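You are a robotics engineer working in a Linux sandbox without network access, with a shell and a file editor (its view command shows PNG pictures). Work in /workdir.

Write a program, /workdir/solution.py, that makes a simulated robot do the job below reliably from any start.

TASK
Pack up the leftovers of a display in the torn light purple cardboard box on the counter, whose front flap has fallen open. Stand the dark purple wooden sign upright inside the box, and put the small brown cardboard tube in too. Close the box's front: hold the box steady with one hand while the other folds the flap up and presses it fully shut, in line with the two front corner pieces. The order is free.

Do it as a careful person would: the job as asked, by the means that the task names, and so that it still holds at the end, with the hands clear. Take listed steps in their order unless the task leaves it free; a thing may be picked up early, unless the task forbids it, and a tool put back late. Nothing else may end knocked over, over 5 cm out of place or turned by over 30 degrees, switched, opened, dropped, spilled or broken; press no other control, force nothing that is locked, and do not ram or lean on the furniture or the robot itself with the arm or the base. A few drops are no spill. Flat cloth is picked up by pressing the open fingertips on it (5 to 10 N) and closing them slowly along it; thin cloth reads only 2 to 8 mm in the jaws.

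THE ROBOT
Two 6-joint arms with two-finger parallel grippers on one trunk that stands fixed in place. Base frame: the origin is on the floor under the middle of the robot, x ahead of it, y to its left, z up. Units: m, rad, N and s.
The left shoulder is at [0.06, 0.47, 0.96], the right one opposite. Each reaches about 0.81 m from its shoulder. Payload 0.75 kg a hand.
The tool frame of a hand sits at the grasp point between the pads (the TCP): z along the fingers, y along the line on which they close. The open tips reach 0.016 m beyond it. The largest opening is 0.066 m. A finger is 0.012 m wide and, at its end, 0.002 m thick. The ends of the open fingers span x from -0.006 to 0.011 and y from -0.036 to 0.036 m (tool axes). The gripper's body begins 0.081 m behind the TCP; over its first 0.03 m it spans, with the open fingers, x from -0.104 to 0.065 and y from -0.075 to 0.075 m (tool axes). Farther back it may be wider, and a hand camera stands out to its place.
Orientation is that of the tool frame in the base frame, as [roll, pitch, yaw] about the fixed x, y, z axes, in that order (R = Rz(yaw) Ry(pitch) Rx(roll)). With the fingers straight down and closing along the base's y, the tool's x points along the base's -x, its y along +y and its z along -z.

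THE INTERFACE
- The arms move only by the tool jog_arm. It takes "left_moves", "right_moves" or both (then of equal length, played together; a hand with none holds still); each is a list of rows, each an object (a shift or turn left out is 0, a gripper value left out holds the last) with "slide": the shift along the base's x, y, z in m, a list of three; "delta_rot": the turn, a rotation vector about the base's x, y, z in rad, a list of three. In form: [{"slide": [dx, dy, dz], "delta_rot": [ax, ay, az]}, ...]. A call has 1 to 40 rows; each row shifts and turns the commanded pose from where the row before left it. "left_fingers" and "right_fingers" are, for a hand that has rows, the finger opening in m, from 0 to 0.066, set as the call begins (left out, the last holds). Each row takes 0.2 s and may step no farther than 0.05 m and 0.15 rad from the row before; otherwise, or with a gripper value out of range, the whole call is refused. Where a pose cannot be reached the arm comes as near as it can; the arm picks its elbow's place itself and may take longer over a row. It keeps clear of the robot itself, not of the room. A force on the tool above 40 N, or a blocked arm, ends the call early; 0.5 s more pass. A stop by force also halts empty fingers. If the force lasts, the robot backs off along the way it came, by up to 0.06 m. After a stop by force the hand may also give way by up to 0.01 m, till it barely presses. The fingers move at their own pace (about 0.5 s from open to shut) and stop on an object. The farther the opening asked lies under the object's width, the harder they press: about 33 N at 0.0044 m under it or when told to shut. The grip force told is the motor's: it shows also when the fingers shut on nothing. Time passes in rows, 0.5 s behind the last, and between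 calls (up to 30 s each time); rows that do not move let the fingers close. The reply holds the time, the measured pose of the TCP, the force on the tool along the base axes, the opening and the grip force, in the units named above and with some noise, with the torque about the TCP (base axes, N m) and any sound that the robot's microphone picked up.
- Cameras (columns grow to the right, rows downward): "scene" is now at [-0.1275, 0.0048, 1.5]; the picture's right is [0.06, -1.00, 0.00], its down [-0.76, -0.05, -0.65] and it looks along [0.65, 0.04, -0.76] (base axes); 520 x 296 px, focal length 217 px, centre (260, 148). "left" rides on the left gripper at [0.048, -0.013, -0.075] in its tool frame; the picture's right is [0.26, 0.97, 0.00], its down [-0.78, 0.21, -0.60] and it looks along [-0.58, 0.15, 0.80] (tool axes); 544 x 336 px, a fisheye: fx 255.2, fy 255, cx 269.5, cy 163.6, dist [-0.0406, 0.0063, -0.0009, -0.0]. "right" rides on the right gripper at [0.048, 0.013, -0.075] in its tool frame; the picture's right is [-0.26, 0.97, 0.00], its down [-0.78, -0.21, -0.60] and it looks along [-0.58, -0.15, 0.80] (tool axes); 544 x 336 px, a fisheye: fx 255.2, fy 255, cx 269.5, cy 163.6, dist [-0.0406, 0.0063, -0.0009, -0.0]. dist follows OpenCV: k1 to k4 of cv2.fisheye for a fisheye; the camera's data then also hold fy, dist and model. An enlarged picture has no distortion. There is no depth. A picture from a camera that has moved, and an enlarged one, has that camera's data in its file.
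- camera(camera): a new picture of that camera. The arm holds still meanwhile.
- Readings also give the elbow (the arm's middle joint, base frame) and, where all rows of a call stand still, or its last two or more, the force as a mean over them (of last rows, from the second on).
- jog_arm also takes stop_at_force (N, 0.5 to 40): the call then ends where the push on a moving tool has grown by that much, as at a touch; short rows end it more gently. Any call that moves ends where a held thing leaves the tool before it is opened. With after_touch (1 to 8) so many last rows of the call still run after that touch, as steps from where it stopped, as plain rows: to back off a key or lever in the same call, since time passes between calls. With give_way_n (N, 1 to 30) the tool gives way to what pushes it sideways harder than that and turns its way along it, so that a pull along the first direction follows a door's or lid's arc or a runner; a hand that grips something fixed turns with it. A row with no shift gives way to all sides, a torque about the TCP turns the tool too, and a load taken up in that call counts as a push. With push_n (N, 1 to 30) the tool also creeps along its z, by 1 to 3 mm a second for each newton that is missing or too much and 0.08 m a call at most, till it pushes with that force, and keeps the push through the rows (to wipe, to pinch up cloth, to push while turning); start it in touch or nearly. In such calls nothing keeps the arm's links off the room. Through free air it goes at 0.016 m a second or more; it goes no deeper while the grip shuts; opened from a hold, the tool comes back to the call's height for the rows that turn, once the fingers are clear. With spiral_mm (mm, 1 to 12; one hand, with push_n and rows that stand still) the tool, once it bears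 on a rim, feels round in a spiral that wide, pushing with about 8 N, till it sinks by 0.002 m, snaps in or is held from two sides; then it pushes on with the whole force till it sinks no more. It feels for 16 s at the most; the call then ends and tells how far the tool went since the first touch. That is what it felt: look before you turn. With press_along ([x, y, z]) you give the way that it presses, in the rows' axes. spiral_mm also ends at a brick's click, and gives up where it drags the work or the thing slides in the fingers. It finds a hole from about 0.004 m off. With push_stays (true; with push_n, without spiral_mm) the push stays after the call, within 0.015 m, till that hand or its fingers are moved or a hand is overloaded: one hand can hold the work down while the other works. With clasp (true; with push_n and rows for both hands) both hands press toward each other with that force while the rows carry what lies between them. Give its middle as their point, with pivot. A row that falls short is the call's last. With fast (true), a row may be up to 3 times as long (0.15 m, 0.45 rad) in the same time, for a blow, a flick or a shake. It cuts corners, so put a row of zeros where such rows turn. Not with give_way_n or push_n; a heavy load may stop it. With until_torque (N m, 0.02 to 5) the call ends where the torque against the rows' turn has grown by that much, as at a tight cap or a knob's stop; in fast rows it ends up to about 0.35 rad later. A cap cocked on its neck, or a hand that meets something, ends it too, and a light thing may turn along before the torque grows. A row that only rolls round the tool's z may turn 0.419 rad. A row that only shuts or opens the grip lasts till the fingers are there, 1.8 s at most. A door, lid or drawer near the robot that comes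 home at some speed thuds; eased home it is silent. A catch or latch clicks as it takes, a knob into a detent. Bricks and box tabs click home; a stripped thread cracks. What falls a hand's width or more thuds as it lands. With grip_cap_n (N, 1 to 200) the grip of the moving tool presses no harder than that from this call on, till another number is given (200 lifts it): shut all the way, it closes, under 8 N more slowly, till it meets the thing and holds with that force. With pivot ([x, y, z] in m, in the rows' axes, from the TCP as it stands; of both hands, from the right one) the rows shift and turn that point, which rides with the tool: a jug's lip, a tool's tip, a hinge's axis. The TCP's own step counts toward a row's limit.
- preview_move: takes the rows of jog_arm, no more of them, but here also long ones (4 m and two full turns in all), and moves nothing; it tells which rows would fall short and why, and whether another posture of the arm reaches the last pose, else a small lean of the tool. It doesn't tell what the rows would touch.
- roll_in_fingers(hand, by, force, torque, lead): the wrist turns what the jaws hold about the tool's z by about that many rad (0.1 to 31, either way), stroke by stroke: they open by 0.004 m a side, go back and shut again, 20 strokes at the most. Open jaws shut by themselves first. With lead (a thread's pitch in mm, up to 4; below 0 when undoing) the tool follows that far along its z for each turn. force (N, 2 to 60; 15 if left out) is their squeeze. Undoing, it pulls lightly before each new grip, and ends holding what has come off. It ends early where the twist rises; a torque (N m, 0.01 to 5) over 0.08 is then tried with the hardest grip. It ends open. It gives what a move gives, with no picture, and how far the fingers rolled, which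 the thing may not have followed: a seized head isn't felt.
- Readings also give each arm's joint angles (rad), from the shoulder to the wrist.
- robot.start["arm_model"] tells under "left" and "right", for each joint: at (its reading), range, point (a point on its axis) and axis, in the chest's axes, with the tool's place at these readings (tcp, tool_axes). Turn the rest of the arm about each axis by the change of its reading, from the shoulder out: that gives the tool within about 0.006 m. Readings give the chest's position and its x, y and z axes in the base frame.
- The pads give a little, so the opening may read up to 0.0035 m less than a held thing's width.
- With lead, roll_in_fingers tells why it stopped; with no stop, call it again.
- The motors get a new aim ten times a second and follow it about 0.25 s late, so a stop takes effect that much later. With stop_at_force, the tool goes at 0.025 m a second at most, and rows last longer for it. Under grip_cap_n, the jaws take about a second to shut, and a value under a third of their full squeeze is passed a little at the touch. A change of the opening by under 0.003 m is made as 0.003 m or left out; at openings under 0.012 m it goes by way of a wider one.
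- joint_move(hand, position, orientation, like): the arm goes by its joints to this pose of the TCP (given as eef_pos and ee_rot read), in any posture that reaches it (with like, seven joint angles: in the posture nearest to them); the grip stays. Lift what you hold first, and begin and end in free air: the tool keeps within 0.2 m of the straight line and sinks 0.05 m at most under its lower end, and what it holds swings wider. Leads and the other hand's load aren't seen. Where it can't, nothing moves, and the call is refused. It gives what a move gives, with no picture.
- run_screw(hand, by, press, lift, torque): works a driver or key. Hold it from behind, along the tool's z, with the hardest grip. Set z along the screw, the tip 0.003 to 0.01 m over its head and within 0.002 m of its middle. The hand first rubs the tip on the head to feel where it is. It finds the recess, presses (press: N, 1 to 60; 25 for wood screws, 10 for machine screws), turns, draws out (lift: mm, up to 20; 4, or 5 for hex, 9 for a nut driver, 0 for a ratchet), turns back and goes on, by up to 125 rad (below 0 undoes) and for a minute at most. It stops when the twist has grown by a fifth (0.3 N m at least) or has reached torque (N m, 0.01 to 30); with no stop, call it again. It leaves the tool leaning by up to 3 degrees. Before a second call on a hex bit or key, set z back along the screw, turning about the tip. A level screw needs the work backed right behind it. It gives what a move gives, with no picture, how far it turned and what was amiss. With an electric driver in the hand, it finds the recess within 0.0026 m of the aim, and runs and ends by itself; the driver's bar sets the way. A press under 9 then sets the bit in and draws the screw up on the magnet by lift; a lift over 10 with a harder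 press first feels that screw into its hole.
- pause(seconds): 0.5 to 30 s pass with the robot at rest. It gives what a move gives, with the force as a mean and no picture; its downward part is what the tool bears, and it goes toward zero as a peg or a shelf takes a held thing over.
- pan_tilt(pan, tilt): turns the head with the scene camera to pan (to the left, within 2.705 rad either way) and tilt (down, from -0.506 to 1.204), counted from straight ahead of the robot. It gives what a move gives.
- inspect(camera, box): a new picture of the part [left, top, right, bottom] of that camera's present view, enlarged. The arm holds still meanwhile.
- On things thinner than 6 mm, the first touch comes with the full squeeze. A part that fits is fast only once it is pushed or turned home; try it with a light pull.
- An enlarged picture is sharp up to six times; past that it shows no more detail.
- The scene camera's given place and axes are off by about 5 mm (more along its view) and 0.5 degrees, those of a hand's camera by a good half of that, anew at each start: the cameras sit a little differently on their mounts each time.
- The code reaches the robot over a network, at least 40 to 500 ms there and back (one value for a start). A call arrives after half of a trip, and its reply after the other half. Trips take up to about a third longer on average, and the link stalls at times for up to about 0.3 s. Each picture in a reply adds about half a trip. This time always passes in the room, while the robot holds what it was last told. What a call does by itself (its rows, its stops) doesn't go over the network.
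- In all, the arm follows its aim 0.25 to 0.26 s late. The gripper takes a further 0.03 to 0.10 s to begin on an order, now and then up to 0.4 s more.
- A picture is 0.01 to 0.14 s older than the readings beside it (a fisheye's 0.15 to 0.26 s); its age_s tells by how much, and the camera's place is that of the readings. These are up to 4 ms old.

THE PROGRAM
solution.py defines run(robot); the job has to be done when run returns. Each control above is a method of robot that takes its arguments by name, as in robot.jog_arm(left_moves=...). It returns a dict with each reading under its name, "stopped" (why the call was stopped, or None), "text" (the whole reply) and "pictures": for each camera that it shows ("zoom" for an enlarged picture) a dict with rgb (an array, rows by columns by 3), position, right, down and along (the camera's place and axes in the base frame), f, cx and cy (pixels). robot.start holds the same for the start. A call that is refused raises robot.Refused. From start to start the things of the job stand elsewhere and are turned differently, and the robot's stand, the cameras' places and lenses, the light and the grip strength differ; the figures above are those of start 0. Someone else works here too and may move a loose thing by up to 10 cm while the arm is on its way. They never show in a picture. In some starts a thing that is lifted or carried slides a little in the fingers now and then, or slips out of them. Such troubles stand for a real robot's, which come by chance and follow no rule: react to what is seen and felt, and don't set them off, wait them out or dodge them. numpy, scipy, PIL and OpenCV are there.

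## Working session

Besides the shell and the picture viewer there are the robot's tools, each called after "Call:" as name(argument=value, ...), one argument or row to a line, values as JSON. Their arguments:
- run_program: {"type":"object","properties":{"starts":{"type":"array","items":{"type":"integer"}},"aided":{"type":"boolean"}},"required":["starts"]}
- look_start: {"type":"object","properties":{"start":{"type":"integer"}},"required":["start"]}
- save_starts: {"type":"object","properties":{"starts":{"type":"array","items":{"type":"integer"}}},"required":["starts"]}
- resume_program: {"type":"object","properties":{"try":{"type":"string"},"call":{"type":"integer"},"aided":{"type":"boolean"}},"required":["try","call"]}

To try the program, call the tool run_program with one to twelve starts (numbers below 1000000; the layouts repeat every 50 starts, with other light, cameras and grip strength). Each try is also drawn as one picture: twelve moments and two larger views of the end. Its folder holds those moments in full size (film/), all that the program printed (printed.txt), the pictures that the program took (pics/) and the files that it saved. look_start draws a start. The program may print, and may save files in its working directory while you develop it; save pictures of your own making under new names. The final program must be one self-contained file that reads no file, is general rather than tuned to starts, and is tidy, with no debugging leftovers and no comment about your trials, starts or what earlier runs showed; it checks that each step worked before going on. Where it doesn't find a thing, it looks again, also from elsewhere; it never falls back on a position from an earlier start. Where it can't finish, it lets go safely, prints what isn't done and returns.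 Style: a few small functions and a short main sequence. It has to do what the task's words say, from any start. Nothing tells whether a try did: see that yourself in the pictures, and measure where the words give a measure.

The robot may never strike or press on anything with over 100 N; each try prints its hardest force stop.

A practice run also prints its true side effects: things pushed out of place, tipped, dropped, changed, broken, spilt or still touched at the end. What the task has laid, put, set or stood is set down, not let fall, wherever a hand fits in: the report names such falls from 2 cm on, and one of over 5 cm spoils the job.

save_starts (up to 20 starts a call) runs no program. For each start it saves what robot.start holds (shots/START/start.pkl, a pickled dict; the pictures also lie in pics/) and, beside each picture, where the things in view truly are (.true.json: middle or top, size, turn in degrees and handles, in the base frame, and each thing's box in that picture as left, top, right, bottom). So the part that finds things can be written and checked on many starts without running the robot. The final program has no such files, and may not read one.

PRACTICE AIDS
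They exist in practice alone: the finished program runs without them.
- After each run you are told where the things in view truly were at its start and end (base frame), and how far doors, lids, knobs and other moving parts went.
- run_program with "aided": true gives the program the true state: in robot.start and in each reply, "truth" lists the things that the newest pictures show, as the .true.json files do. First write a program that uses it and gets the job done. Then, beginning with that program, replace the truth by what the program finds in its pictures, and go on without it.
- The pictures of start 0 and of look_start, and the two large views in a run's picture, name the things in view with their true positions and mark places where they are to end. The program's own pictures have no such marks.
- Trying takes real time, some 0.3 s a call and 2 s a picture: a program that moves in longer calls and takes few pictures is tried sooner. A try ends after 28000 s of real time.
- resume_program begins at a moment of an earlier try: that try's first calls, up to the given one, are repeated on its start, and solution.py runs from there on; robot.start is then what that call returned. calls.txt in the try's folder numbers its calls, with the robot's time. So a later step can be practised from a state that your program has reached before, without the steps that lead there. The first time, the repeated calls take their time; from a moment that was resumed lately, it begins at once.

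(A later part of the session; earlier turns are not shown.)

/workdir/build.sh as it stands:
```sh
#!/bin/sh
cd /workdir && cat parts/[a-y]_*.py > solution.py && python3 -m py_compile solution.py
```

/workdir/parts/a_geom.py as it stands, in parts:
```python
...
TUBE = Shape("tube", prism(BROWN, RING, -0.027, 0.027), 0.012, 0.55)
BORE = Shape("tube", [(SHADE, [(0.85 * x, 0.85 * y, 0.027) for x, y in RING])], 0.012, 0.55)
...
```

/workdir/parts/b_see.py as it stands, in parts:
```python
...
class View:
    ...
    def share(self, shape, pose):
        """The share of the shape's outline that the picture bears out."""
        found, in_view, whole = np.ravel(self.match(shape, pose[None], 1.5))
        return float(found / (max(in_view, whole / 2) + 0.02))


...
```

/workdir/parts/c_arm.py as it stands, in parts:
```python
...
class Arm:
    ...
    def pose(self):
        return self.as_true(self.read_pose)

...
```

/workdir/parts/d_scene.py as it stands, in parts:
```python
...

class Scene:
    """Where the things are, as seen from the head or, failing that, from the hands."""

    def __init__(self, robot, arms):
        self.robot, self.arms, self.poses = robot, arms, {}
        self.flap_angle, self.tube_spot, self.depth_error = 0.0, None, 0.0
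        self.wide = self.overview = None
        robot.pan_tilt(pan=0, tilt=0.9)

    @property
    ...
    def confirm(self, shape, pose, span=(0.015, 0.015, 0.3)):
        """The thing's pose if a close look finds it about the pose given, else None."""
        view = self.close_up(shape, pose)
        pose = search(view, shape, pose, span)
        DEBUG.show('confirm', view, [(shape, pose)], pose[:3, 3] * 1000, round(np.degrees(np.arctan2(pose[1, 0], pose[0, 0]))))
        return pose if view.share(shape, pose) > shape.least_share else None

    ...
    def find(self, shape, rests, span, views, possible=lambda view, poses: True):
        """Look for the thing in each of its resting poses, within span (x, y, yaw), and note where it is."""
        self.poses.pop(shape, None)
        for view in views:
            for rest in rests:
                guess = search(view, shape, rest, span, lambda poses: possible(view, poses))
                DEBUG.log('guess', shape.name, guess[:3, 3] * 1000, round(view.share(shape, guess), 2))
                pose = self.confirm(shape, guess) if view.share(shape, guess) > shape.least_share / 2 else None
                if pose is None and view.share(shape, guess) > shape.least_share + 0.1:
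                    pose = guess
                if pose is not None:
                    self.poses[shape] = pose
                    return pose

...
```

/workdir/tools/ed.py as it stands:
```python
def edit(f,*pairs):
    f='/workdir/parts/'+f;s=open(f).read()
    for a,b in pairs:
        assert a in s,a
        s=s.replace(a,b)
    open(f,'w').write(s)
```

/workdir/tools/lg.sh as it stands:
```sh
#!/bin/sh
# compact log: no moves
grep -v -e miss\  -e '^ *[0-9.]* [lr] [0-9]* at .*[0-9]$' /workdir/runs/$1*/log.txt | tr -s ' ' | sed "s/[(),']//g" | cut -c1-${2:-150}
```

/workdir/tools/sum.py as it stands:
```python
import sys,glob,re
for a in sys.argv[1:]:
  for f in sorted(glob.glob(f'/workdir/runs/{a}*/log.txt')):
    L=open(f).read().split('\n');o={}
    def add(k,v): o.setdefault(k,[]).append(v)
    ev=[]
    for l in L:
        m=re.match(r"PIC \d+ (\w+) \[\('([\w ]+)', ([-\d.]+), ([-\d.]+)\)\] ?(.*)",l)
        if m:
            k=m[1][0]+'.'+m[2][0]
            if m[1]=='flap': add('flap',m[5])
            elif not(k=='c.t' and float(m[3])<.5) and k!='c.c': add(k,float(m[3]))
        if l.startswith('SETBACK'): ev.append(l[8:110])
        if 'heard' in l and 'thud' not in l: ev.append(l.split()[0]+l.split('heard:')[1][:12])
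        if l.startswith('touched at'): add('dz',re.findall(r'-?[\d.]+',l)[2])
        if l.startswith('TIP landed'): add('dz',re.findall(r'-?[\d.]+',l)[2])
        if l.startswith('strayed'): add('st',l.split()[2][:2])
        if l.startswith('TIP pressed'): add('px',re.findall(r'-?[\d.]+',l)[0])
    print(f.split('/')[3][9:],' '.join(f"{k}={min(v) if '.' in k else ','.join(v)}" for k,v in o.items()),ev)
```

```bash
cd /workdir && cat tools/ed.py && python3 - <<'E'
exec(open('tools/ed.py').read())
edit('d_scene.py',
('''class Scene:
''','''def evidence(view, shape, pose):
    """How much more of the thing is seen than is needed; a standing tube has to show its dark bore too."""
    parts = [shape, BORE] if shape is TUBE and pose[2, 2] > 0.5 else [shape]
    return min(view.share(part, pose) - part.least_share for part in parts)


class Scene:
'''),
("return pose if view.share(shape, pose) > shape.least_share else None","return pose if evidence(view, shape, pose) > 0 else None"),
("if pose is None and view.share(shape, guess) > shape.least_share + 0.1:","if pose is None and evidence(view, shape, guess) > 0.1:"))
E
echo '{"13":[["tube","porch","drop"]]}' > tools/troubles.json && ./build.sh; sed -i 's#runs/$1\*/log#runs/$1/log#' tools/lg.sh; tools/lg.sh 023_start11 140 | awk '/TROUBLE/{n++} n>=1' | grep -e sign -e SETBACK -e touched | grep -v -e strayed -e guess -e confirm | tail -n +15 | head -24;  grep -B7 "SETBACK.*row [15]" runs/023_start11/log.txt runs/023_start3/log.txt -h | grep -v miss | cut -c1-110
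```

```text
def edit(f,*pairs):
    f='/workdir/parts/'+f;s=open(f).read()
    for a,b in pairs:
        assert a in s,a
        s=s.replace(a,b)
    open(f,'w').write(s)
PIC 55 sight_right [sign 0.29 0.61] [ 19.1 1.6 -17.4 -0.4 7.2 -1.9]
PIC 57 sight_right [sign 0.23 0.58] [-7.4 -6.7 7. 0. 1.1 2.2]
SETBACK the right arm was stopped: stopped in row 1 right hand: the held thing left the tool; the commanded pose is now the measured one
STEP sign
PLAN sign left 0.43 [27 33 47 99] [20 23 28] [ -5 280] 89
PLAN sign right 0.12 [20 56 68 99] [28 50 74] [ -4 -261] 90
PIC 66 sight_right [sign 0.31 0.73] [ 6.4 -0.4 1.8 -2.4 7.2 -2.3]
PIC 68 sight_right [sign 0.26 0.53] [ 0.3 2.5 -0.7 -0. -0. 1.4]
PLAN sign right 0.52 [43 57 71 99] [12 22 56] [ -7 -268] 90
PIC 72 held [sign 0.06 0.24] [-6.7 -3.5 -1.9 0.4 -4.2 -0.2]
PLAN sign right 0.01 [99 57 68 99] [71 71 57] [ -2 -261] 90
PIC 73 held [sign 0.39 0.34] [-5.6 -4.7 16.8 0.4 -5.5 -2.4]
touched at [ 3.4 2.8 -16.9 2.1 -13.1 -1.6]
STEP sign
PLAN sign left 970330391.44 [44 11 17 8] [-492 -429 21] [62 29] 30
PLAN sign right 0.72 [54 28 28 9] [29 31 48] [89 49] 46
PIC 79 sight_right [sign 0.48 0.34] [ -3.7 -10. 13.6 -0.9 1.3 1.3]
PIC 81 sight_right [sign 0.5 0.37] [ 2.5 5.6 3.5 0.1 -0.1 -0.2]
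PLAN sign right 0.69 [77 21 21 11] [26 15 45] [93 37] 46
PIC 85 held [sign 0.76 0.49] [15.2 -2.1 -0.8 -0.6 1.3 -0.3]
PLAN sign right 0.4 [99 27 27 11] [35 31 47] [93 34] 47
PIC 86 held [sign 0.78 0.51] [ 0. 0.1 1.8 -0. -0.1 0.4]
touched at [ 0.9 0.6 -2.4 22.9 -4.7 0.1]
TIP touched [-0.2 4.4 46. ] {}
 235.9 r 2 at [235.5 -22.3  42. ] F [-2.9, -12.3, 2.8] w 0.051 0.1
 238.5 r 7 at [235.5 -20.6  43. ] F [-3.8, -9.3, 2.9] w 0.007 33.6
 239.8 r 3 at [235.9 -20.   51.4] F [-0.8, -0.3, -9.8] w 0.0 25.8
 240.8 r 2 at [236.3 -20.   51.9] F [-1.2, -5.2, -1.2] w 0.0 25.4 stopped in row 1 (right hand): the held thin
SETBACK the right arm was stopped: stopped in row 1 (right hand): the held thing left the tool; the commanded 
--
 326.7 r 2 at [ 364.9 -422.7   82.2] F [3.3, -1.2, -9.9] w 0.0081 32.7 stops so far: 1, the hardest at 40 N
PIC 63 confirm [('box', 0.57, 1.45)] [390.6 -59.3 860. ] 1
strayed box 0
PLAN sign right 0.35 [65 25 29 12] [86 42 28] [83 40] 38
 330.4 r 3 at [ 327.5 -423.3  117.4] F [13.0, -3.2, -3.5] w 0.0097 0.1 stops so far: 1, the hardest at 40 N
 332.6 r 28 at [ 321.1 -368.6  124.7] F [2.3, -0.9, 1.0] w 0.0 25.8 stops so far: 1, the hardest at 40 N stopp
SETBACK the right arm was stopped: stopped in row 5 (right hand): the held thing left the tool; the commanded 
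```

Call:
run_program(
  starts=[13,35,36,37,39,83,128,166],
)

```text
start 13: the program ran to its end; ended at 699 s after 426 calls; force stops 0; side effects: none; picture: runs/024_start13/film.png
truly, at the start (base frame, m): desk sign middle [0.467, 0.183, 0.93], turned 153.0 degrees; torn display box top [0.417, -0.093, 0.864], turned -108.0 degrees; spent label core middle [0.248, -0.349, 0.887], turned -78.0 degrees; torn display box middle [0.415, -0.093, 0.945], turned -108.0 degrees; torn box flap middle [0.313, -0.069, 0.869], turned to 0.3 degrees (shut 88.0, open 0.0); price checker switch middle [0.506, 0.388, 0.899], turned to 12.0 degrees (shut -12.0, open 12.0); void key middle [0.506, 0.31, 0.898], slid to -0.0 (shut 0.0, open 0.003); mint swirl lid middle [0.55, 0.515, 0.883], turned -90.0 degrees; mint lip balm tester middle [0.55, 0.515, 0.866], turned -90.0 degrees; lemon swirl lid middle [0.55, 0.59, 0.883], turned -90.0 degrees; lemon lip balm tester middle [0.55, 0.59, 0.866], turned -90.0 degrees; cash box key middle [0.522, -0.43, 0.946], turned to 0.0 degrees (shut 0.0, open 90.0); mint lip balm middle [0.55, 0.705, 0.877], turned -85.0 degrees
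truly, at the end (base frame, m): desk sign middle [0.446, -0.052, 0.934], turned 100.0 degrees; torn display box top [0.45, -0.093, 0.864], turned -98.0 degrees; spent label core middle [0.487, -0.134, 0.892], turned 104.0 degrees; torn display box middle [0.448, -0.093, 0.945], turned -98.0 degrees; torn box flap middle [0.379, -0.089, 0.893], turned to 88.0 degrees (shut 88.0, open 0.0); price checker switch middle [0.506, 0.388, 0.899], turned to 12.0 degrees (shut -12.0, open 12.0); void key middle [0.506, 0.31, 0.898], slid to -0.0 (shut 0.0, open 0.003); cash box lid middle [0.587, -0.43, 0.95], turned to -0.0 degrees (shut 0.0, open 105.0); mint swirl lid middle [0.55, 0.515, 0.883], turned -90.0 degrees; mint lip balm tester middle [0.55, 0.515, 0.866], turned -90.0 degrees; cash box middle [0.59, -0.43, 0.897], turned -90.0 degrees; lemon swirl lid middle [0.55, 0.59, 0.883], turned -90.0 degrees; lemon lip balm tester middle [0.55, 0.59, 0.866], turned -90.0 degrees
truly, parts that move: torn box flap turns from 88 (shut) to 0 (open) degrees: 0.3 at the start, 0.3 to 88 on the way, 88 at the end; price checker switch turns from -12 (shut) to 12 (open) degrees: 12 at the start, 12 to 12 on the way, 12 at the end; void key slides from 0 (shut) to 3 (open) mm: -0 at the start, -0 to -0 on the way, -0 at the end; cash box key turns from 0 (shut) to 90 (open) degrees: 0 at the start, 0 to 0 on the way, 0 at the end; cash box lid turns from 0 (shut) to 105 (open) degrees: -0 at the start, -0 to -0 on the way, -0 at the end; clear key slides from 0 (shut) to 3 (open) mm: -0 at the start, -0 to -0 on the way, -0 at the end; top supply chest drawer slides from 0 (shut) to 615 (open) mm: 0 at the start, 0 to 0 on the way, 0 at the end; second supply chest drawer slides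 from 0 (shut) to 615 (open) mm: 0 at the start, 0 to 0 on the way, 0 at the end
Setback: test drop
Setback: the tube did not reach the floor
Setback: the left hand did not get there
Setback: the left hand did not get there

start 35: the program ran to its end; ended at 302 s after 168 calls; force stops 0; side effects: none; picture: runs/024_start35/film.png
truly, at the start (base frame, m): desk sign middle [0.468, 0.174, 0.93], turned -81.0 degrees; torn display box top [0.431, -0.05, 0.864], turned -90.0 degrees; spent label core middle [0.362, -0.334, 0.887], turned -179.0 degrees; torn display box middle [0.429, -0.05, 0.945], turned -90.0 degrees; torn box flap middle [0.325, -0.058, 0.869], turned to 0.3 degrees (shut 88.0, open 0.0); price checker switch middle [0.506, 0.438, 0.899], turned to 12.0 degrees (shut -12.0, open 12.0); void key middle [0.506, 0.36, 0.898], slid to -0.0 (shut 0.0, open 0.003); clear key middle [0.506, 0.3, 0.898], slid to -0.0 (shut 0.0, open 0.003); mint swirl lid middle [0.55, 0.565, 0.883], turned -90.0 degrees; mint lip balm tester middle [0.55, 0.565, 0.866], turned -90.0 degrees; cash box key middle [0.522, -0.38, 0.946], turned to 0.0 degrees (shut 0.0, open 90.0); lemon swirl lid middle [0.55, 0.64, 0.883], turned -90.0 degrees; lemon lip balm tester middle [0.55, 0.64, 0.866], turned -90.0 degrees; cash box lid middle [0.587, -0.38, 0.95], turned to -0.0 degrees (shut 0.0, open 105.0)
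truly, at the end (base frame, m): desk sign middle [0.439, -0.035, 0.934], turned -90.0 degrees; torn display box top [0.443, -0.055, 0.864], turned -93.0 degrees; spent label core middle [0.474, -0.109, 0.892], turned -158.0 degrees; torn display box middle [0.44, -0.056, 0.945], turned -93.0 degrees; torn box flap middle [0.372, -0.059, 0.893], turned to 88.0 degrees (shut 88.0, open 0.0); void key middle [0.506, 0.36, 0.898], slid to -0.0 (shut 0.0, open 0.003); clear key middle [0.506, 0.3, 0.898], slid to -0.0 (shut 0.0, open 0.003); price checker switch middle [0.506, 0.438, 0.899], turned to 12.0 degrees (shut -12.0, open 12.0); cash box lid middle [0.587, -0.38, 0.95], turned to -0.0 degrees (shut 0.0, open 105.0); cash box middle [0.59, -0.38, 0.897], turned -90.0 degrees; mint swirl lid middle [0.55, 0.565, 0.883], turned -90.0 degrees; mint lip balm tester middle [0.55, 0.565, 0.866], turned -90.0 degrees
truly, parts that move: torn box flap turns from 88 (shut) to 0 (open) degrees: 0.3 at the start, 0.1 to 88 on the way, 88 at the end; price checker switch turns from -12 (shut) to 12 (open) degrees: 12 at the start, 12 to 12 on the way, 12 at the end; void key slides from 0 (shut) to 3 (open) mm: -0 at the start, -0 to -0 on the way, -0 at the end; clear key slides from 0 (shut) to 3 (open) mm: -0 at the start, -0 to -0 on the way, -0 at the end; cash box key turns from 0 (shut) to 90 (open) degrees: 0 at the start, 0 to 0 on the way, 0 at the end; cash box lid turns from 0 (shut) to 105 (open) degrees: -0 at the start, -0 to -0 on the way, -0 at the end; top supply chest drawer slides from 0 (shut) to 615 (open) mm: 0 at the start, 0 to 0 on the way, 0 at the end; second supply chest drawer slides from 0 (shut) to 615 (open) mm: 0 at the start, 0 to 0 on the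 way, 0 at the end

start 36: the program ran to its end; ended at 259 s after 178 calls; force stops 0; side effects: none; picture: runs/024_start36/film.png
truly, at the start (base frame, m): desk sign middle [0.31, 0.146, 0.93], turned 10.0 degrees; torn display box top [0.431, -0.1, 0.864], turned -90.0 degrees; spent label core middle [0.312, -0.265, 0.887], turned -149.0 degrees; torn display box middle [0.429, -0.1, 0.945], turned -90.0 degrees; torn box flap middle [0.325, -0.108, 0.869], turned to 0.3 degrees (shut 88.0, open 0.0); price checker switch middle [0.506, 0.388, 0.899], turned to 12.0 degrees (shut -12.0, open 12.0); void key middle [0.506, 0.31, 0.898], slid to -0.0 (shut 0.0, open 0.003); mint swirl lid middle [0.55, 0.515, 0.883], turned -90.0 degrees; mint lip balm tester middle [0.55, 0.515, 0.866], turned -90.0 degrees; lemon swirl lid middle [0.55, 0.59, 0.883], turned -90.0 degrees; clear key middle [0.506, 0.25, 0.898], slid to -0.0 (shut 0.0, open 0.003); lemon lip balm tester middle [0.55, 0.59, 0.866], turned -90.0 degrees; cash box key middle [0.522, -0.43, 0.946], turned to 0.0 degrees (shut 0.0, open 90.0); mint lip balm middle [0.55, 0.705, 0.877], turned -85.0 degrees
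truly, at the end (base frame, m): desk sign middle [0.44, -0.063, 0.934], turned -85.0 degrees; torn display box top [0.445, -0.097, 0.864], turned -93.0 degrees; spent label core middle [0.478, -0.134, 0.892], turned -150.0 degrees; torn display box middle [0.443, -0.097, 0.945], turned -93.0 degrees; torn box flap middle [0.374, -0.1, 0.893], turned to 88.0 degrees (shut 88.0, open 0.0); price checker switch middle [0.506, 0.388, 0.899], turned to 12.0 degrees (shut -12.0, open 12.0); void key middle [0.506, 0.31, 0.898], slid to -0.0 (shut 0.0, open 0.003); clear key middle [0.506, 0.25, 0.898], slid to -0.0 (shut 0.0, open 0.003); cash box lid middle [0.587, -0.43, 0.95], turned to -0.0 degrees (shut 0.0, open 105.0); mint swirl lid middle [0.55, 0.515, 0.883], turned -90.0 degrees; cash box middle [0.59, -0.43, 0.897], turned -90.0 degrees; mint lip balm tester middle [0.55, 0.515, 0.866], turned -90.0 degrees; lemon swirl lid middle [0.55, 0.59, 0.883], turned -90.0 degrees
truly, parts that move: torn box flap turns from 88 (shut) to 0 (open) degrees: 0.3 at the start, 0.3 to 88 on the way, 88 at the end; price checker switch turns from -12 (shut) to 12 (open) degrees: 12 at the start, 12 to 12 on the way, 12 at the end; void key slides from 0 (shut) to 3 (open) mm: -0 at the start, -0 to -0 on the way, -0 at the end; clear key slides from 0 (shut) to 3 (open) mm: -0 at the start, -0 to -0 on the way, -0 at the end; cash box key turns from 0 (shut) to 90 (open) degrees: 0 at the start, 0 to 0 on the way, 0 at the end; cash box lid turns from 0 (shut) to 105 (open) degrees: -0 at the start, -0 to -0 on the way, -0 at the end; top supply chest drawer slides from 0 (shut) to 615 (open) mm: 0 at the start, 0 to 0 on the way, 0 at the end; second supply chest drawer slides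 from 0 (shut) to 615 (open) mm: 0 at the start, 0 to 0 on the way, 0 at the end

start 37: the program ran to its end; ended at 260 s after 170 calls; force stops 0; side effects: none; picture: runs/024_start37/film.png
truly, at the start (base frame, m): desk sign middle [0.265, 0.175, 0.93], turned -63.0 degrees; torn display box top [0.442, -0.082, 0.864], turned -98.0 degrees; spent label core middle [0.257, -0.395, 0.887], turned 160.0 degrees; torn display box middle [0.44, -0.082, 0.945], turned -98.0 degrees; torn box flap middle [0.335, -0.076, 0.869], turned to 0.3 degrees (shut 88.0, open 0.0); cash box key middle [0.522, -0.43, 0.946], turned to 0.0 degrees (shut 0.0, open 90.0); price checker switch middle [0.506, 0.388, 0.899], turned to 12.0 degrees (shut -12.0, open 12.0); cash box lid middle [0.587, -0.43, 0.95], turned to -0.0 degrees (shut 0.0, open 105.0); void key middle [0.506, 0.31, 0.898], slid to -0.0 (shut 0.0, open 0.003); mint swirl lid middle [0.55, 0.515, 0.883], turned -90.0 degrees; mint lip balm tester middle [0.55, 0.515, 0.866], turned -90.0 degrees; lemon swirl lid middle [0.55, 0.59, 0.883], turned -90.0 degrees; clear key middle [0.506, 0.25, 0.898], slid to -0.0 (shut 0.0, open 0.003); cash box middle [0.59, -0.43, 0.897], turned -90.0 degrees; lemon lip balm tester middle [0.55, 0.59, 0.866], turned -90.0 degrees; mint lip balm middle [0.55, 0.705, 0.877], turned -85.0 degrees
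truly, at the end (base frame, m): desk sign middle [0.451, -0.056, 0.934], turned -97.0 degrees; torn display box top [0.447, -0.085, 0.864], turned -98.0 degrees; spent label core middle [0.474, -0.13, 0.892], turned -4.0 degrees; torn display box middle [0.444, -0.085, 0.945], turned -98.0 degrees; torn box flap middle [0.376, -0.082, 0.893], turned to 88.0 degrees (shut 88.0, open 0.0); cash box key middle [0.522, -0.43, 0.946], turned to 0.0 degrees (shut 0.0, open 90.0); price checker switch middle [0.506, 0.388, 0.899], turned to 12.0 degrees (shut -12.0, open 12.0); void key middle [0.506, 0.31, 0.898], slid to -0.0 (shut 0.0, open 0.003); clear key middle [0.506, 0.25, 0.898], slid to -0.0 (shut 0.0, open 0.003); cash box lid middle [0.587, -0.43, 0.95], turned to -0.0 degrees (shut 0.0, open 105.0); mint swirl lid middle [0.55, 0.515, 0.883], turned -90.0 degrees; cash box middle [0.59, -0.43, 0.897], turned -90.0 degrees; mint lip balm tester middle [0.55, 0.515, 0.866], turned -90.0 degrees; lemon swirl lid middle [0.55, 0.59, 0.883], turned -90.0 degrees
truly, parts that move: torn box flap turns from 88 (shut) to 0 (open) degrees: 0.3 at the start, 0.2 to 88 on the way, 88 at the end; cash box key turns from 0 (shut) to 90 (open) degrees: 0 at the start, 0 to 0 on the way, 0 at the end; price checker switch turns from -12 (shut) to 12 (open) degrees: 12 at the start, 12 to 12 on the way, 12 at the end; cash box lid turns from 0 (shut) to 105 (open) degrees: -0 at the start, -0 to -0 on the way, -0 at the end; void key slides from 0 (shut) to 3 (open) mm: -0 at the start, -0 to -0 on the way, -0 at the end; clear key slides from 0 (shut) to 3 (open) mm: -0 at the start, -0 to -0 on the way, -0 at the end; top supply chest drawer slides from 0 (shut) to 615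 (open) mm: 0 at the start, 0 to 0 on the way, 0 at the end; second supply chest drawer slides from 0 (shut) to 615 (open) mm: 0 at the start, 0 to 0 on the way, 0 at the end

start 39: the program ran to its end; ended at 262 s after 173 calls; force stops 0; side effects: none; picture: runs/024_start39/film.png
truly, at the start (base frame, m): desk sign middle [0.351, 0.182, 0.93], turned -159.0 degrees; torn display box top [0.438, -0.019, 0.864], turned -95.0 degrees; spent label core middle [0.378, -0.203, 0.887], turned -163.0 degrees; torn display box middle [0.436, -0.019, 0.945], turned -95.0 degrees; torn box flap middle [0.331, -0.018, 0.869], turned to 0.4 degrees (shut 88.0, open 0.0); price checker switch middle [0.506, 0.488, 0.899], turned to 12.0 degrees (shut -12.0, open 12.0); void key middle [0.506, 0.41, 0.898], slid to -0.0 (shut 0.0, open 0.003); cash box lid middle [0.587, -0.33, 0.95], turned to -0.0 degrees (shut 0.0, open 105.0); mint swirl lid middle [0.55, 0.615, 0.883], turned -90.0 degrees; mint lip balm tester middle [0.55, 0.615, 0.866], turned -90.0 degrees; cash box middle [0.59, -0.33, 0.897], turned -90.0 degrees; lemon swirl lid middle [0.55, 0.69, 0.883], turned -90.0 degrees; lemon lip balm tester middle [0.55, 0.69, 0.866], turned -90.0 degrees
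truly, at the end (base frame, m): desk sign middle [0.455, 0.014, 0.934], turned -99.0 degrees; torn display box top [0.446, -0.017, 0.864], turned -96.0 degrees; spent label core middle [0.479, -0.059, 0.892], turned 44.0 degrees; torn display box middle [0.444, -0.017, 0.945], turned -96.0 degrees; torn box flap middle [0.375, -0.017, 0.893], turned to 88.0 degrees (shut 88.0, open 0.0); void key middle [0.506, 0.41, 0.898], slid to -0.0 (shut 0.0, open 0.003); price checker switch middle [0.506, 0.488, 0.899], turned to 12.0 degrees (shut -12.0, open 12.0); cash box lid middle [0.587, -0.33, 0.95], turned to -0.0 degrees (shut 0.0, open 105.0); cash box middle [0.59, -0.33, 0.897], turned -90.0 degrees
truly, parts that move: torn box flap turns from 88 (shut) to 0 (open) degrees: 0.4 at the start, 0.1 to 88 on the way, 88 at the end; price checker switch turns from -12 (shut) to 12 (open) degrees: 12 at the start, 12 to 12 on the way, 12 at the end; void key slides from 0 (shut) to 3 (open) mm: -0 at the start, -0 to -0 on the way, -0 at the end; cash box lid turns from 0 (shut) to 105 (open) degrees: -0 at the start, -0 to -0 on the way, -0 at the end; cash box key turns from 0 (shut) to 90 (open) degrees: 0 at the start, 0 to 0 on the way, 0 at the end; clear key slides from 0 (shut) to 3 (open) mm: -0 at the start, -0 to -0 on the way, -0 at the end; top supply chest drawer slides from 0 (shut) to 615 (open) mm: 0 at the start, 0 to 0 on the way, 0 at the end; parcel scale tare button slides from 0 (shut) to 2 (open) mm: -0 at the start, -0 to -0 on the way, -0 at the end

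start 83: the program ran to its end; ended at 278 s after 169 calls; force stops 0; side effects: none; picture: runs/024_start83/film.png
truly, at the start (base frame, m): desk sign middle [0.269, 0.12, 0.93], turned 20.0 degrees; torn display box top [0.431, -0.05, 0.864], turned -90.0 degrees; spent label core middle [0.396, -0.377, 0.887], turned 143.0 degrees; torn display box middle [0.429, -0.05, 0.945], turned -90.0 degrees; torn box flap middle [0.325, -0.058, 0.869], turned to 0.3 degrees (shut 88.0, open 0.0); cash box key middle [0.522, -0.38, 0.946], turned to 0.0 degrees (shut 0.0, open 90.0); price checker switch middle [0.506, 0.438, 0.899], turned to 12.0 degrees (shut -12.0, open 12.0); void key middle [0.506, 0.36, 0.898], slid to -0.0 (shut 0.0, open 0.003); cash box lid middle [0.587, -0.38, 0.95], turned to -0.0 degrees (shut 0.0, open 105.0); clear key middle [0.506, 0.3, 0.898], slid to -0.0 (shut 0.0, open 0.003); mint swirl lid middle [0.55, 0.565, 0.883], turned -90.0 degrees; mint lip balm tester middle [0.55, 0.565, 0.866], turned -90.0 degrees; cash box middle [0.59, -0.38, 0.897], turned -90.0 degrees; lemon swirl lid middle [0.55, 0.64, 0.883], turned -90.0 degrees; lemon lip balm tester middle [0.55, 0.64, 0.866], turned -90.0 degrees
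truly, at the end (base frame, m): desk sign middle [0.451, -0.027, 0.934], turned 65.0 degrees; torn display box top [0.44, -0.051, 0.864], turned -92.0 degrees; spent label core middle [0.479, -0.101, 0.892], turned -159.0 degrees; torn display box middle [0.437, -0.051, 0.945], turned -92.0 degrees; torn box flap middle [0.369, -0.055, 0.893], turned to 88.0 degrees (shut 88.0, open 0.0); void key middle [0.506, 0.36, 0.898], slid to -0.0 (shut 0.0, open 0.003); clear key middle [0.506, 0.3, 0.898], slid to -0.0 (shut 0.0, open 0.003); price checker switch middle [0.506, 0.438, 0.899], turned to 12.0 degrees (shut -12.0, open 12.0); cash box lid middle [0.587, -0.38, 0.95], turned to -0.0 degrees (shut 0.0, open 105.0); cash box middle [0.59, -0.38, 0.897], turned -90.0 degrees; mint swirl lid middle [0.55, 0.565, 0.883], turned -90.0 degrees; mint lip balm tester middle [0.55, 0.565, 0.866], turned -90.0 degrees
truly, parts that move: torn box flap turns from 88 (shut) to 0 (open) degrees: 0.3 at the start, 0.1 to 88 on the way, 88 at the end; cash box key turns from 0 (shut) to 90 (open) degrees: 0 at the start, 0 to 0 on the way, 0 at the end; price checker switch turns from -12 (shut) to 12 (open) degrees: 12 at the start, 12 to 12 on the way, 12 at the end; void key slides from 0 (shut) to 3 (open) mm: -0 at the start, -0 to -0 on the way, -0 at the end; cash box lid turns from 0 (shut) to 105 (open) degrees: -0 at the start, -0 to -0 on the way, -0 at the end; clear key slides from 0 (shut) to 3 (open) mm: -0 at the start, -0 to -0 on the way, -0 at the end; top supply chest drawer slides from 0 (shut) to 615 (open) mm: 0 at the start, 0 to 0 on the way, 0 at the end; second supply chest drawer slides from 0 (shut) to 615 (open) mm: 0 at the start, 0 to 0 on the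 way, 0 at the end

start 128: the program ran to its end; ended at 245 s after 164 calls; force stops 0; side effects: none; picture: runs/024_start128/film.png
truly, at the start (base frame, m): desk sign middle [0.379, 0.072, 0.93], turned -33.0 degrees; torn display box top [0.439, -0.152, 0.864], turned -94.0 degrees; spent label core middle [0.281, -0.396, 0.887], turned 130.0 degrees; torn display box middle [0.437, -0.152, 0.945], turned -94.0 degrees; torn box flap middle [0.332, -0.154, 0.869], turned to 0.5 degrees (shut 88.0, open 0.0); price checker switch middle [0.506, 0.387, 0.899], turned to 12.0 degrees (shut -12.0, open 12.0); void key middle [0.506, 0.31, 0.898], slid to -0.0 (shut 0.0, open 0.003); mint swirl lid middle [0.55, 0.515, 0.883], turned -90.0 degrees; mint lip balm tester middle [0.55, 0.515, 0.866], turned -90.0 degrees; cash box key middle [0.522, -0.43, 0.946], turned to 0.0 degrees (shut 0.0, open 90.0); lemon swirl lid middle [0.55, 0.59, 0.883], turned -90.0 degrees; clear key middle [0.506, 0.25, 0.898], slid to -0.0 (shut 0.0, open 0.003); lemon lip balm tester middle [0.55, 0.59, 0.866], turned -90.0 degrees; cash box lid middle [0.587, -0.43, 0.95], turned to -0.0 degrees (shut 0.0, open 105.0); mint lip balm middle [0.55, 0.705, 0.877], turned -85.0 degrees
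truly, at the end (base frame, m): desk sign middle [0.458, -0.104, 0.934], turned -75.0 degrees; torn display box top [0.455, -0.154, 0.864], turned -95.0 degrees; spent label core middle [0.482, -0.214, 0.892], turned 147.0 degrees; torn display box middle [0.453, -0.154, 0.945], turned -95.0 degrees; torn box flap middle [0.384, -0.155, 0.893], turned to 88.0 degrees (shut 88.0, open 0.0); price checker switch middle [0.506, 0.387, 0.899], turned to 12.0 degrees (shut -12.0, open 12.0); void key middle [0.506, 0.31, 0.898], slid to -0.0 (shut 0.0, open 0.003); clear key middle [0.506, 0.25, 0.898], slid to -0.0 (shut 0.0, open 0.003); cash box lid middle [0.587, -0.43, 0.95], turned to -0.0 degrees (shut 0.0, open 105.0); mint swirl lid middle [0.55, 0.515, 0.883], turned -90.0 degrees; cash box middle [0.59, -0.43, 0.897], turned -90.0 degrees; mint lip balm tester middle [0.55, 0.515, 0.866], turned -90.0 degrees; lemon swirl lid middle [0.55, 0.59, 0.883], turned -90.0 degrees
truly, parts that move: torn box flap turns from 88 (shut) to 0 (open) degrees: 0.5 at the start, 0.2 to 88 on the way, 88 at the end; price checker switch turns from -12 (shut) to 12 (open) degrees: 12 at the start, 12 to 12 on the way, 12 at the end; void key slides from 0 (shut) to 3 (open) mm: -0 at the start, -0 to -0 on the way, -0 at the end; cash box key turns from 0 (shut) to 90 (open) degrees: 0 at the start, 0 to 0 on the way, 0 at the end; clear key slides from 0 (shut) to 3 (open) mm: -0 at the start, -0 to -0 on the way, -0 at the end; cash box lid turns from 0 (shut) to 105 (open) degrees: -0 at the start, -0 to -0 on the way, -0 at the end; top supply chest drawer slides from 0 (shut) to 615 (open) mm: 0 at the start, 0 to 0 on the way, 0 at the end; second supply chest drawer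 slides from 0 (shut) to 615 (open) mm: 0 at the start, 0 to 0 on the way, 0 at the end

start 166: the program ran to its end; ended at 250 s after 167 calls; force stops 0; side effects: none; picture: runs/024_start166/film.png
truly, at the start (base frame, m): desk sign middle [0.358, 0.249, 0.93], turned -132.0 degrees; torn display box top [0.481, -0.05, 0.864], turned -90.0 degrees; spent label core middle [0.421, -0.373, 0.887], turned 6.0 degrees; torn display box middle [0.479, -0.05, 0.945], turned -90.0 degrees; torn box flap middle [0.375, -0.058, 0.869], turned to 0.3 degrees (shut 88.0, open 0.0); cash box key middle [0.572, -0.38, 0.946], turned to 0.0 degrees (shut 0.0, open 90.0); price checker switch middle [0.556, 0.438, 0.899], turned to 12.0 degrees (shut -12.0, open 12.0); void key middle [0.556, 0.36, 0.898], slid to -0.0 (shut 0.0, open 0.003); clear key middle [0.556, 0.3, 0.898], slid to -0.0 (shut 0.0, open 0.003); cash box lid middle [0.637, -0.38, 0.95], turned to -0.0 degrees (shut 0.0, open 105.0); mint swirl lid middle [0.6, 0.565, 0.883], turned -90.0 degrees; mint lip balm tester middle [0.6, 0.565, 0.866], turned -90.0 degrees; lemon swirl lid middle [0.6, 0.64, 0.883], turned -90.0 degrees; cash box middle [0.64, -0.38, 0.897], turned -90.0 degrees; lemon lip balm tester middle [0.6, 0.64, 0.866], turned -90.0 degrees
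truly, at the end (base frame, m): desk sign middle [0.496, -0.015, 0.934], turned -85.0 degrees; torn display box top [0.49, -0.048, 0.864], turned -91.0 degrees; spent label core middle [0.525, -0.093, 0.892], turned -87.0 degrees; torn display box middle [0.488, -0.048, 0.945], turned -91.0 degrees; torn box flap middle [0.42, -0.053, 0.893], turned to 88.0 degrees (shut 88.0, open 0.0); void key middle [0.556, 0.36, 0.898], slid to -0.0 (shut 0.0, open 0.003); clear key middle [0.556, 0.3, 0.898], slid to -0.0 (shut 0.0, open 0.003); price checker switch middle [0.556, 0.438, 0.899], turned to 12.0 degrees (shut -12.0, open 12.0); cash box lid middle [0.637, -0.38, 0.95], turned to -0.0 degrees (shut 0.0, open 105.0); cash box middle [0.64, -0.38, 0.897], turned -90.0 degrees
truly, parts that move: torn box flap turns from 88 (shut) to 0 (open) degrees: 0.3 at the start, 0.3 to 88 on the way, 88 at the end; cash box key turns from 0 (shut) to 90 (open) degrees: 0 at the start, 0 to 0 on the way, 0 at the end; price checker switch turns from -12 (shut) to 12 (open) degrees: 12 at the start, 12 to 12 on the way, 12 at the end; void key slides from 0 (shut) to 3 (open) mm: -0 at the start, -0 to -0 on the way, -0 at the end; clear key slides from 0 (shut) to 3 (open) mm: -0 at the start, -0 to -0 on the way, -0 at the end; cash box lid turns from 0 (shut) to 105 (open) degrees: -0 at the start, -0 to -0 on the way, -0 at the end; top supply chest drawer slides from 0 (shut) to 615 (open) mm: 0 at the start, 0 to 0 on the way, 0 at the end; second supply chest drawer slides from 0 (shut) to 615 (open) mm: 0 at the start, 0 to 0 on the way, 0 at the end
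```

```bash
cd /workdir && python3 tools/sum.py 024; tools/lg.sh 024_start13 120 | awk '/TROUBLE/{n++} n>=1' | grep -e PLAN -e STEP -e SETBACK -e touched -e sight -e "fold plan" -e "confirm .box" -e TIP -e "confirm .tube 0.[6-9]" -e held | awk '/confirm .box/{k=$7 $8; k=substr($7,1,4); if(k==p) next; p=k} {print}'
```

```text
128 c.b=0.47 s.b=0.04 flap=3,3,3,50,87 c.s=0.4 c.t=0.85 s.t=0.94 st=No,0,0,0,0,1,0 dz=1.9,6.5,2.9 s.s=0.53 h.s=0.53 px=0.1 []
13 c.b=0.5 s.b=0.0 flap=3,3,3,3,3,3,3,3,3,34,88 c.s=0.5 c.t=0.5 s.t=0.84 st=No,0,0,No,0,0,0,0,0,No,0,0,0,0,1,0,0,0,0,0,0,1,0 dz=-1.6,59.8,-6.2,1.4,-0.1,1.2 s.s=0.57 h.s=0.66 px=4. ['test drop', 'the tube did not reach the floor', 'the left hand did not get there', 'the left hand did not get there']
166 c.b=0.51 s.b=0.38 flap=3,3,3,47,87 c.s=0.47 c.t=0.85 s.t=0.92 st=5,0,0,0,0,0,0 dz=-1.1,-3.,1.6 s.s=0.53 h.s=0.51 px=1. []
35 c.b=0.39 s.b=0.37 flap=3,3,3,49,89 c.s=0.55 c.t=0.86 s.t=0.92 st=No,0,1,0,0,0,0 dz=2.6,0.8,-6.6 s.s=0.52 h.s=0.56 px=3. []
36 c.b=0.44 s.b=0.26 flap=3,3,3,48,88 c.s=0.35 c.t=0.91 s.t=0.83 st=No,0,0,1,0,0,0 dz=-4.,0.2,3.2 s.s=0.58 h.s=0.54 px=7.1 []
37 c.b=0.56 s.b=0.39 flap=3,3,3,49,88 c.s=0.58 c.t=0.9 s.t=0.77 st=0,0,1,0,0,0,0 dz=6.,-6.4,2.3 s.s=0.58 h.s=0.54 px=-1.3 []
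39 c.b=0.53 s.b=0.44 flap=2,3,3,49,88 c.s=0.49 c.t=0.88 s.t=0.82 st=0,0,0,1,0,0,0 dz=-3.,-8.1,3.7 s.s=0.59 h.s=0.62 px=3. []
83 c.b=0.52 s.b=0.19 flap=3,3,3,52,87 c.s=0.1 c.t=0.81 s.t=0.92 st=No,0,0,No,0,1,0 dz=5.3,-1.3,-2.6 s.s=0.45 h.s=0.76 px=3.1 []
SETBACK test drop
PIC 17 confirm [box 0.57 1.43] [344. -82.2 860. ] -15
PIC 23 confirm [tube 0.88 0.16] [233. -48.6 872.7] -13
STEP tube
PLAN tube left 534.23 [4 5 6 7] [-75 -31 15] [119 -32] 57
PLAN tube right 3.79 [-4 5 12 14] [22 62 69] [112 -31] 51
PLAN tube left 86089.12 [ 6 -7 21 22] [ -73 -113 -134] [ -39 -260] 57
PLAN tube right 2.4 [ 8 8 26 25] [75 68 59] [ -41 -272] 57
PIC 24 sight_right [tube 0.84 0.17] [-11.3 -0.3 -3.8 -0. 0.6 -1.4]
PIC 26 sight_right [tube 0.87 0.14] [ 0.3 -0.8 -0.1 -0.2 -0. 0.1]
PLAN tube right 2.22 [29 8 26 24] [ 81 109 46] [ -31 -260] 57
PIC 29 sight_right [box 0.24 0.38] [-0.4 1.1 2.1 0.2 -0.1 0. ]
PLAN tube right 2.24 [88 8 25 99] [ 43 106 47] [ -36 -260] 57
touched at [ 0.7 -0.1 -1.6 -0.9 -1.9 1.7]
PIC 35 confirm [tube 0.89 0.11] [ 242.1 -325. 872.7] 90
STEP tube
PLAN tube left 1950.99 [-4 8 8 11] [-83 -81 -3] [115 -26] 45
PLAN tube right 2.26 [ 0 9 9 11] [32 46 11] [115 -37] 50
PLAN tube left 105262.09 [ 8 8 21 99] [-118 -110 -134] [ -53 -260] 57
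PLAN tube right 2.4 [ 8 8 25 99] [48 82 57] [ -44 -261] 57
PIC 36 sight_right [tube 0.96 0.16] [-13.1 -1.4 0. 0.2 0. -1.5]
PIC 37 confirm [tube 0.64 0.06] [ 242. -324.8 872.7] 90
PIC 38 sight_right [tube 0.95 0.16] [-1.3 -0.4 -2.9 0.2 0.1 -0.1]
PLAN tube right 2.13 [ 0 5 7 10] [30 69 49] [116 -47] 50
PIC 41 sight_right [box 0.37 0.83] [ 6.5 -7.5 2.7 0.8 5.5 -2.9]
PLAN tube right 1.15 [99 5 7 10] [27 67 57] [116 -47] 50
touched at [-1.7 0.2 59.8 -8.6 -0.3 6.7]
SETBACK the tube did not reach the floor
PIC 42 confirm [box 0.56 1.45] [363.8 -97.9 860. ] -3
PIC 47 confirm [tube 0.9 0.11] [ 241.7 -329.2 872.7] -89
STEP tube
PLAN tube left 970333460.89 [ 7 -154 -137 13] [-88 -88 -18] [113 -11] 45
PLAN tube right 970330391.84 [ 6 -137 -118 16] [46 18 22] [110 -55] 56
PLAN tube left 5348134.1 [ 8 8 18 99] [-122 -159 -184] [ -38 -260] 57
PLAN tube right 2.39 [ 8 8 26 99] [50 86 67] [ -54 -269] 57
PIC 48 sight_right [tube 0.95 0.16] [-11.9 0.1 -0.5 -0. 0.5 -1.6]
PIC 50 sight_right [tube 0.95 0.18] [-2.4 -1. -2.1 0.2 -0.1 -0.1]
PIC 51 confirm [box 0.56 1.45] [364. -98.1 860. ] -3
PLAN tube right 2.23 [25 8 25 99] [ 48 106 51] [ -30 -290] 57
PIC 52 confirm [box 0.56 1.45] [363.8 -98. 860. ] -3
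PIC 53 sight_right [box 0.0 0.0] [ 0. -0. 0. 0. 0. 0.]
PLAN tube right 2.21 [86 8 25 99] [ 58 116 53] [ -31 -266] 57
touched at [ 1.9 0.5 -6.2 0.5 -8.6 4.5]
PIC 60 confirm [tube 0.92 0.13] [ 329.1 -355. 872.7] -58
STEP tube
PLAN tube left 970561354.62 [ 7 -155 -137 10] [-141 -138 -26] [116 -21] 45
PLAN tube right 0.91 [ 7 10 14 15] [38 62 52] [110 -32] 46
PLAN tube left 7416766.42 [ 8 8 24 99] [-173 -167 -183] [ -46 -260] 57
PLAN tube right 2.4 [ 8 8 24 99] [54 79 67] [ -36 -280] 57
PIC 61 sight_right [tube 0.92 0.16] [-6.6 2.7 6.8 0.5 0.5 -0.7]
PIC 62 confirm [tube 0.94 0.16] [ 329.1 -355. 872.7] -58
PIC 63 sight_right [tube 0.89 0.17] [ 1.3 -1.2 -2. 0.1 -0.5 -0.4]
PLAN tube right 0.67 [33 12 12 15] [52 55 46] [111 -40] 46
PIC 65 confirm [box 0.61 0.96] [364.1 -98.1 860. ] -3
PIC 66 sight_right [box 0.38 0.4] [ -7. -12.2 -8.7 0.4 3.8 -0.9]
PLAN tube right 0.75 [99 10 11 13] [31 54 45] [112 -39] 46
touched at [ 2. -0.2 1.4 5.9 -11.4 -1.8]
PIC 71 confirm [tube 0.96 0.06] [ 478.2 -138.3 891. ] -3
STEP sign
PLAN sign left 1.93 [99 8 12 6] [22 28 17] [87 38] 45
PLAN sign right 32618711.33 [74 -7 0 -2] [-206 -177 -12] [60 -9] 57
PIC 72 sight_left [sign 0.7 0.53] [ -6. -10.9 6.8 3.7 -4.7 -0.1]
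PIC 74 sight_left [sign 0.58 0.75] [ 1.2 -0.7 -4.6 1. 0.8 -1. ]
PLAN sign left 5.96 [99 1 7 7] [ 7 -14 7] [69 7] 45
SETBACK the left hand did not get there
STEP sign
PLAN sign left 2.09 [99 10 14 3] [24 22 17] [88 32] 47
PLAN sign right 25610296.33 [ 74 -22 -22 4] [-203 -174 56] [71 24] 57
PIC 80 sight_left [sign 0.72 0.54] [ -8. -10.7 5.3 3.5 -5. -0.2]
PIC 82 sight_left [sign 0.57 0.72] [ 3.3 -0.3 -2.6 0.9 1.2 -1. ]
PLAN sign left 4.17 [99 2 9 8] [ 10 -11 21] [77 37] 47
SETBACK the left hand did not get there
STEP sign
PLAN sign left 2.45 [99 1 5 8] [47 21 9] [76 39] 38
PLAN sign right 16316523.43 [ 74 -14 -14 7] [-198 -169 56] [ 63 -31] 57
PIC 88 sight_left [sign 0.61 0.44] [-7.3 -9.3 5.3 -0.8 -3.5 -4. ]
PIC 90 sight_left [sign 0.58 0.45] [ 2.4 -0.9 -1.1 -0. 0.3 -0.4]
PLAN sign left 2.28 [99 3 8 9] [77 15 2] [74 38] 38
PIC 93 sight_left [box 0.16 0.15] [-1.9 2.5 3.7 -0.4 1.4 0.5]
PIC 94 held [sign 0.77 0.52] [ 4.1 0.6 -4.6 -0.7 1.2 -0.8]
PLAN sign left 2.21 [99 1 8 6] [69 21 9] [74 43] 39
PIC 95 held [sign 0.66 0.52] [ 2.8 1.9 4.4 -0.3 0.7 -0.4]
touched at [ -1.1 2.1 -0.1 -30.1 -22.4 2.5]
STEP flap
fold plan left 0.95 [59.4 67.5 3.8 -1.9 2.4]
fold plan right 0.26 [59.9 14.9 0.1 21.4 8.4]
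PIC 100 sight_right [box 0.56 1.34] [-10.4 0.5 -1.8 -0.8 3.5 -2.3]
PIC 102 sight_left [box 0.46 1.41] [ -7.5 -21.5 8.6 0.2 1.5 -3.4]
TIP landed [-73.6 -0.8 1.2] {}
TIP slid [-61.5 -1.1 0.2] {}
TIP risen [-39.1 -1.2 38.1] {}
TIP down [-74.3 1.3 8.5] {}
TIP touched [ 1.5 -5.4 51.3] {}
TIP pressed [ 4. -6.4 50.9] {}
PIC 104 confirm [box 0.56 1.46] [374.9 -94. 860. ] -6
```

```bash
cd /workdir && grep -B14 -m1 "SETBACK the left hand did not" runs/024_start13/log.txt | cut -c1-230; cat tools/plans.py
```

```text
 445.3 l 9 at [298.8 194.7 155.5] F [8.7, -10.0, -0.7] w 0.0081 27.2
 447.6 l 14 at [292.3  50.5 172.5] F [-7.7, 11.0, -5.7] w 0.0081 27.0 left hand out of reach, approached as far as the arm can: row 8 (row 8: joint 6 at its end (1 is at the shoulder); short by 0.009 m and 0.052 rad)
   miss [   1.  -128.8   -5.    36.9    6.7 -485.1]
 448.6 l 2 at [292.1  50.2 172.2] F [-7.6, 11.7, -4.7] w 0.0081 27.5
 450.8 l 8 at [296.9 189.9 138.5] F [7.7, -12.2, -1.3] w 0.0081 27.1
   miss [ -1.5   6.6   2.3 -17.3   3.8   7.5]
 453.2 l 9 at [453.  194.3 137.5] F [-11.8, 5.6, -1.1] w 0.0081 27.0
   miss [ 4.8 -6.6 -0.9  2.9 -6.5 -7.2]
 454.3 l 2 at [459.5 189.2 135.6] F [-10.7, 8.1, -1.0] w 0.0081 27.2
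   miss [-1.7 -1.5  1.   8.2 -1.  -3.4]
 456.7 l 9 at [462.8 186.6 124.9] F [0.2, -0.3, 5.0] w 0.0081 27.2
 459.1 l 9 at [463.  186.6 116. ] F [0.8, -0.8, 5.8] w 0.0081 26.5
 461.5 l 9 at [463.4 186.5 113.3] F [1.7, -0.4, 7.5] w 0.0081 26.7
 463.9 l 9 at [463.5 186.4 113.3] F [1.2, -0.2, 7.8] w 0.0081 26.9
SETBACK the left hand did not get there
exec(open('/workdir/tools/lib.py').read())
from multiprocessing import Pool
def one(n):
    Rb,t=layout(n)
    Rb.pan_tilt=lambda **k:0
    arms=Arm(Rb,'left'),Arm(Rb,'right')
    for a in arms:
        a.reading=dict(a.reading); a.reading[a.side+'_eef_pos']=a.home[:3,3]; a.reading[a.side+'_ee_rot']=Rotation.from_matrix(a.home[:3,:3]).as_euler('xyz')
    sc=Scene(Rb,arms); box=t['box']
    sc.poses={BOX:box,FLAP:box@hinge(0),SIGN:t['sign'],TUBE:t['tube']}
    if 'cash' in t: sc.poses[CASH_BOX]=t['cash']
    out=[]
    for shape in TUBE,SIGN:
        st=sc.poses[shape]; ch=tube_choices(st) if shape is TUBE else sign_choices()
        r=[]
        for a in arms:
            p=plan_carry(sc,a,shape,st,*ch); r.append((p[0],a.side[0],DEBUG.best,p))
        b=min(r,key=lambda x:x[0]); p=b[3]; sc.poses[shape]=p[2][-1]@inv(p[1])
        out.append((b[1],)+b[2]+(round((inv(box)@p[2][-1])[1,0],1),))
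    return n,out
if __name__=='__main__':
    ns=[n for n in range(40) if glob.glob(f'/workdir/shots/{n}/start.pkl')]
    R=Pool(4).map(one,ns)
    for k in 0,1:
        for n,o in sorted(R,key=lambda r:-r[1][k][1])[:(3,9)[k]]: print(k,n,*o[k])
        print('min gaps',np.min([o[k][2] for n,o in R],0),'slack',np.min([o[k][3] for n,o in R],0))
```

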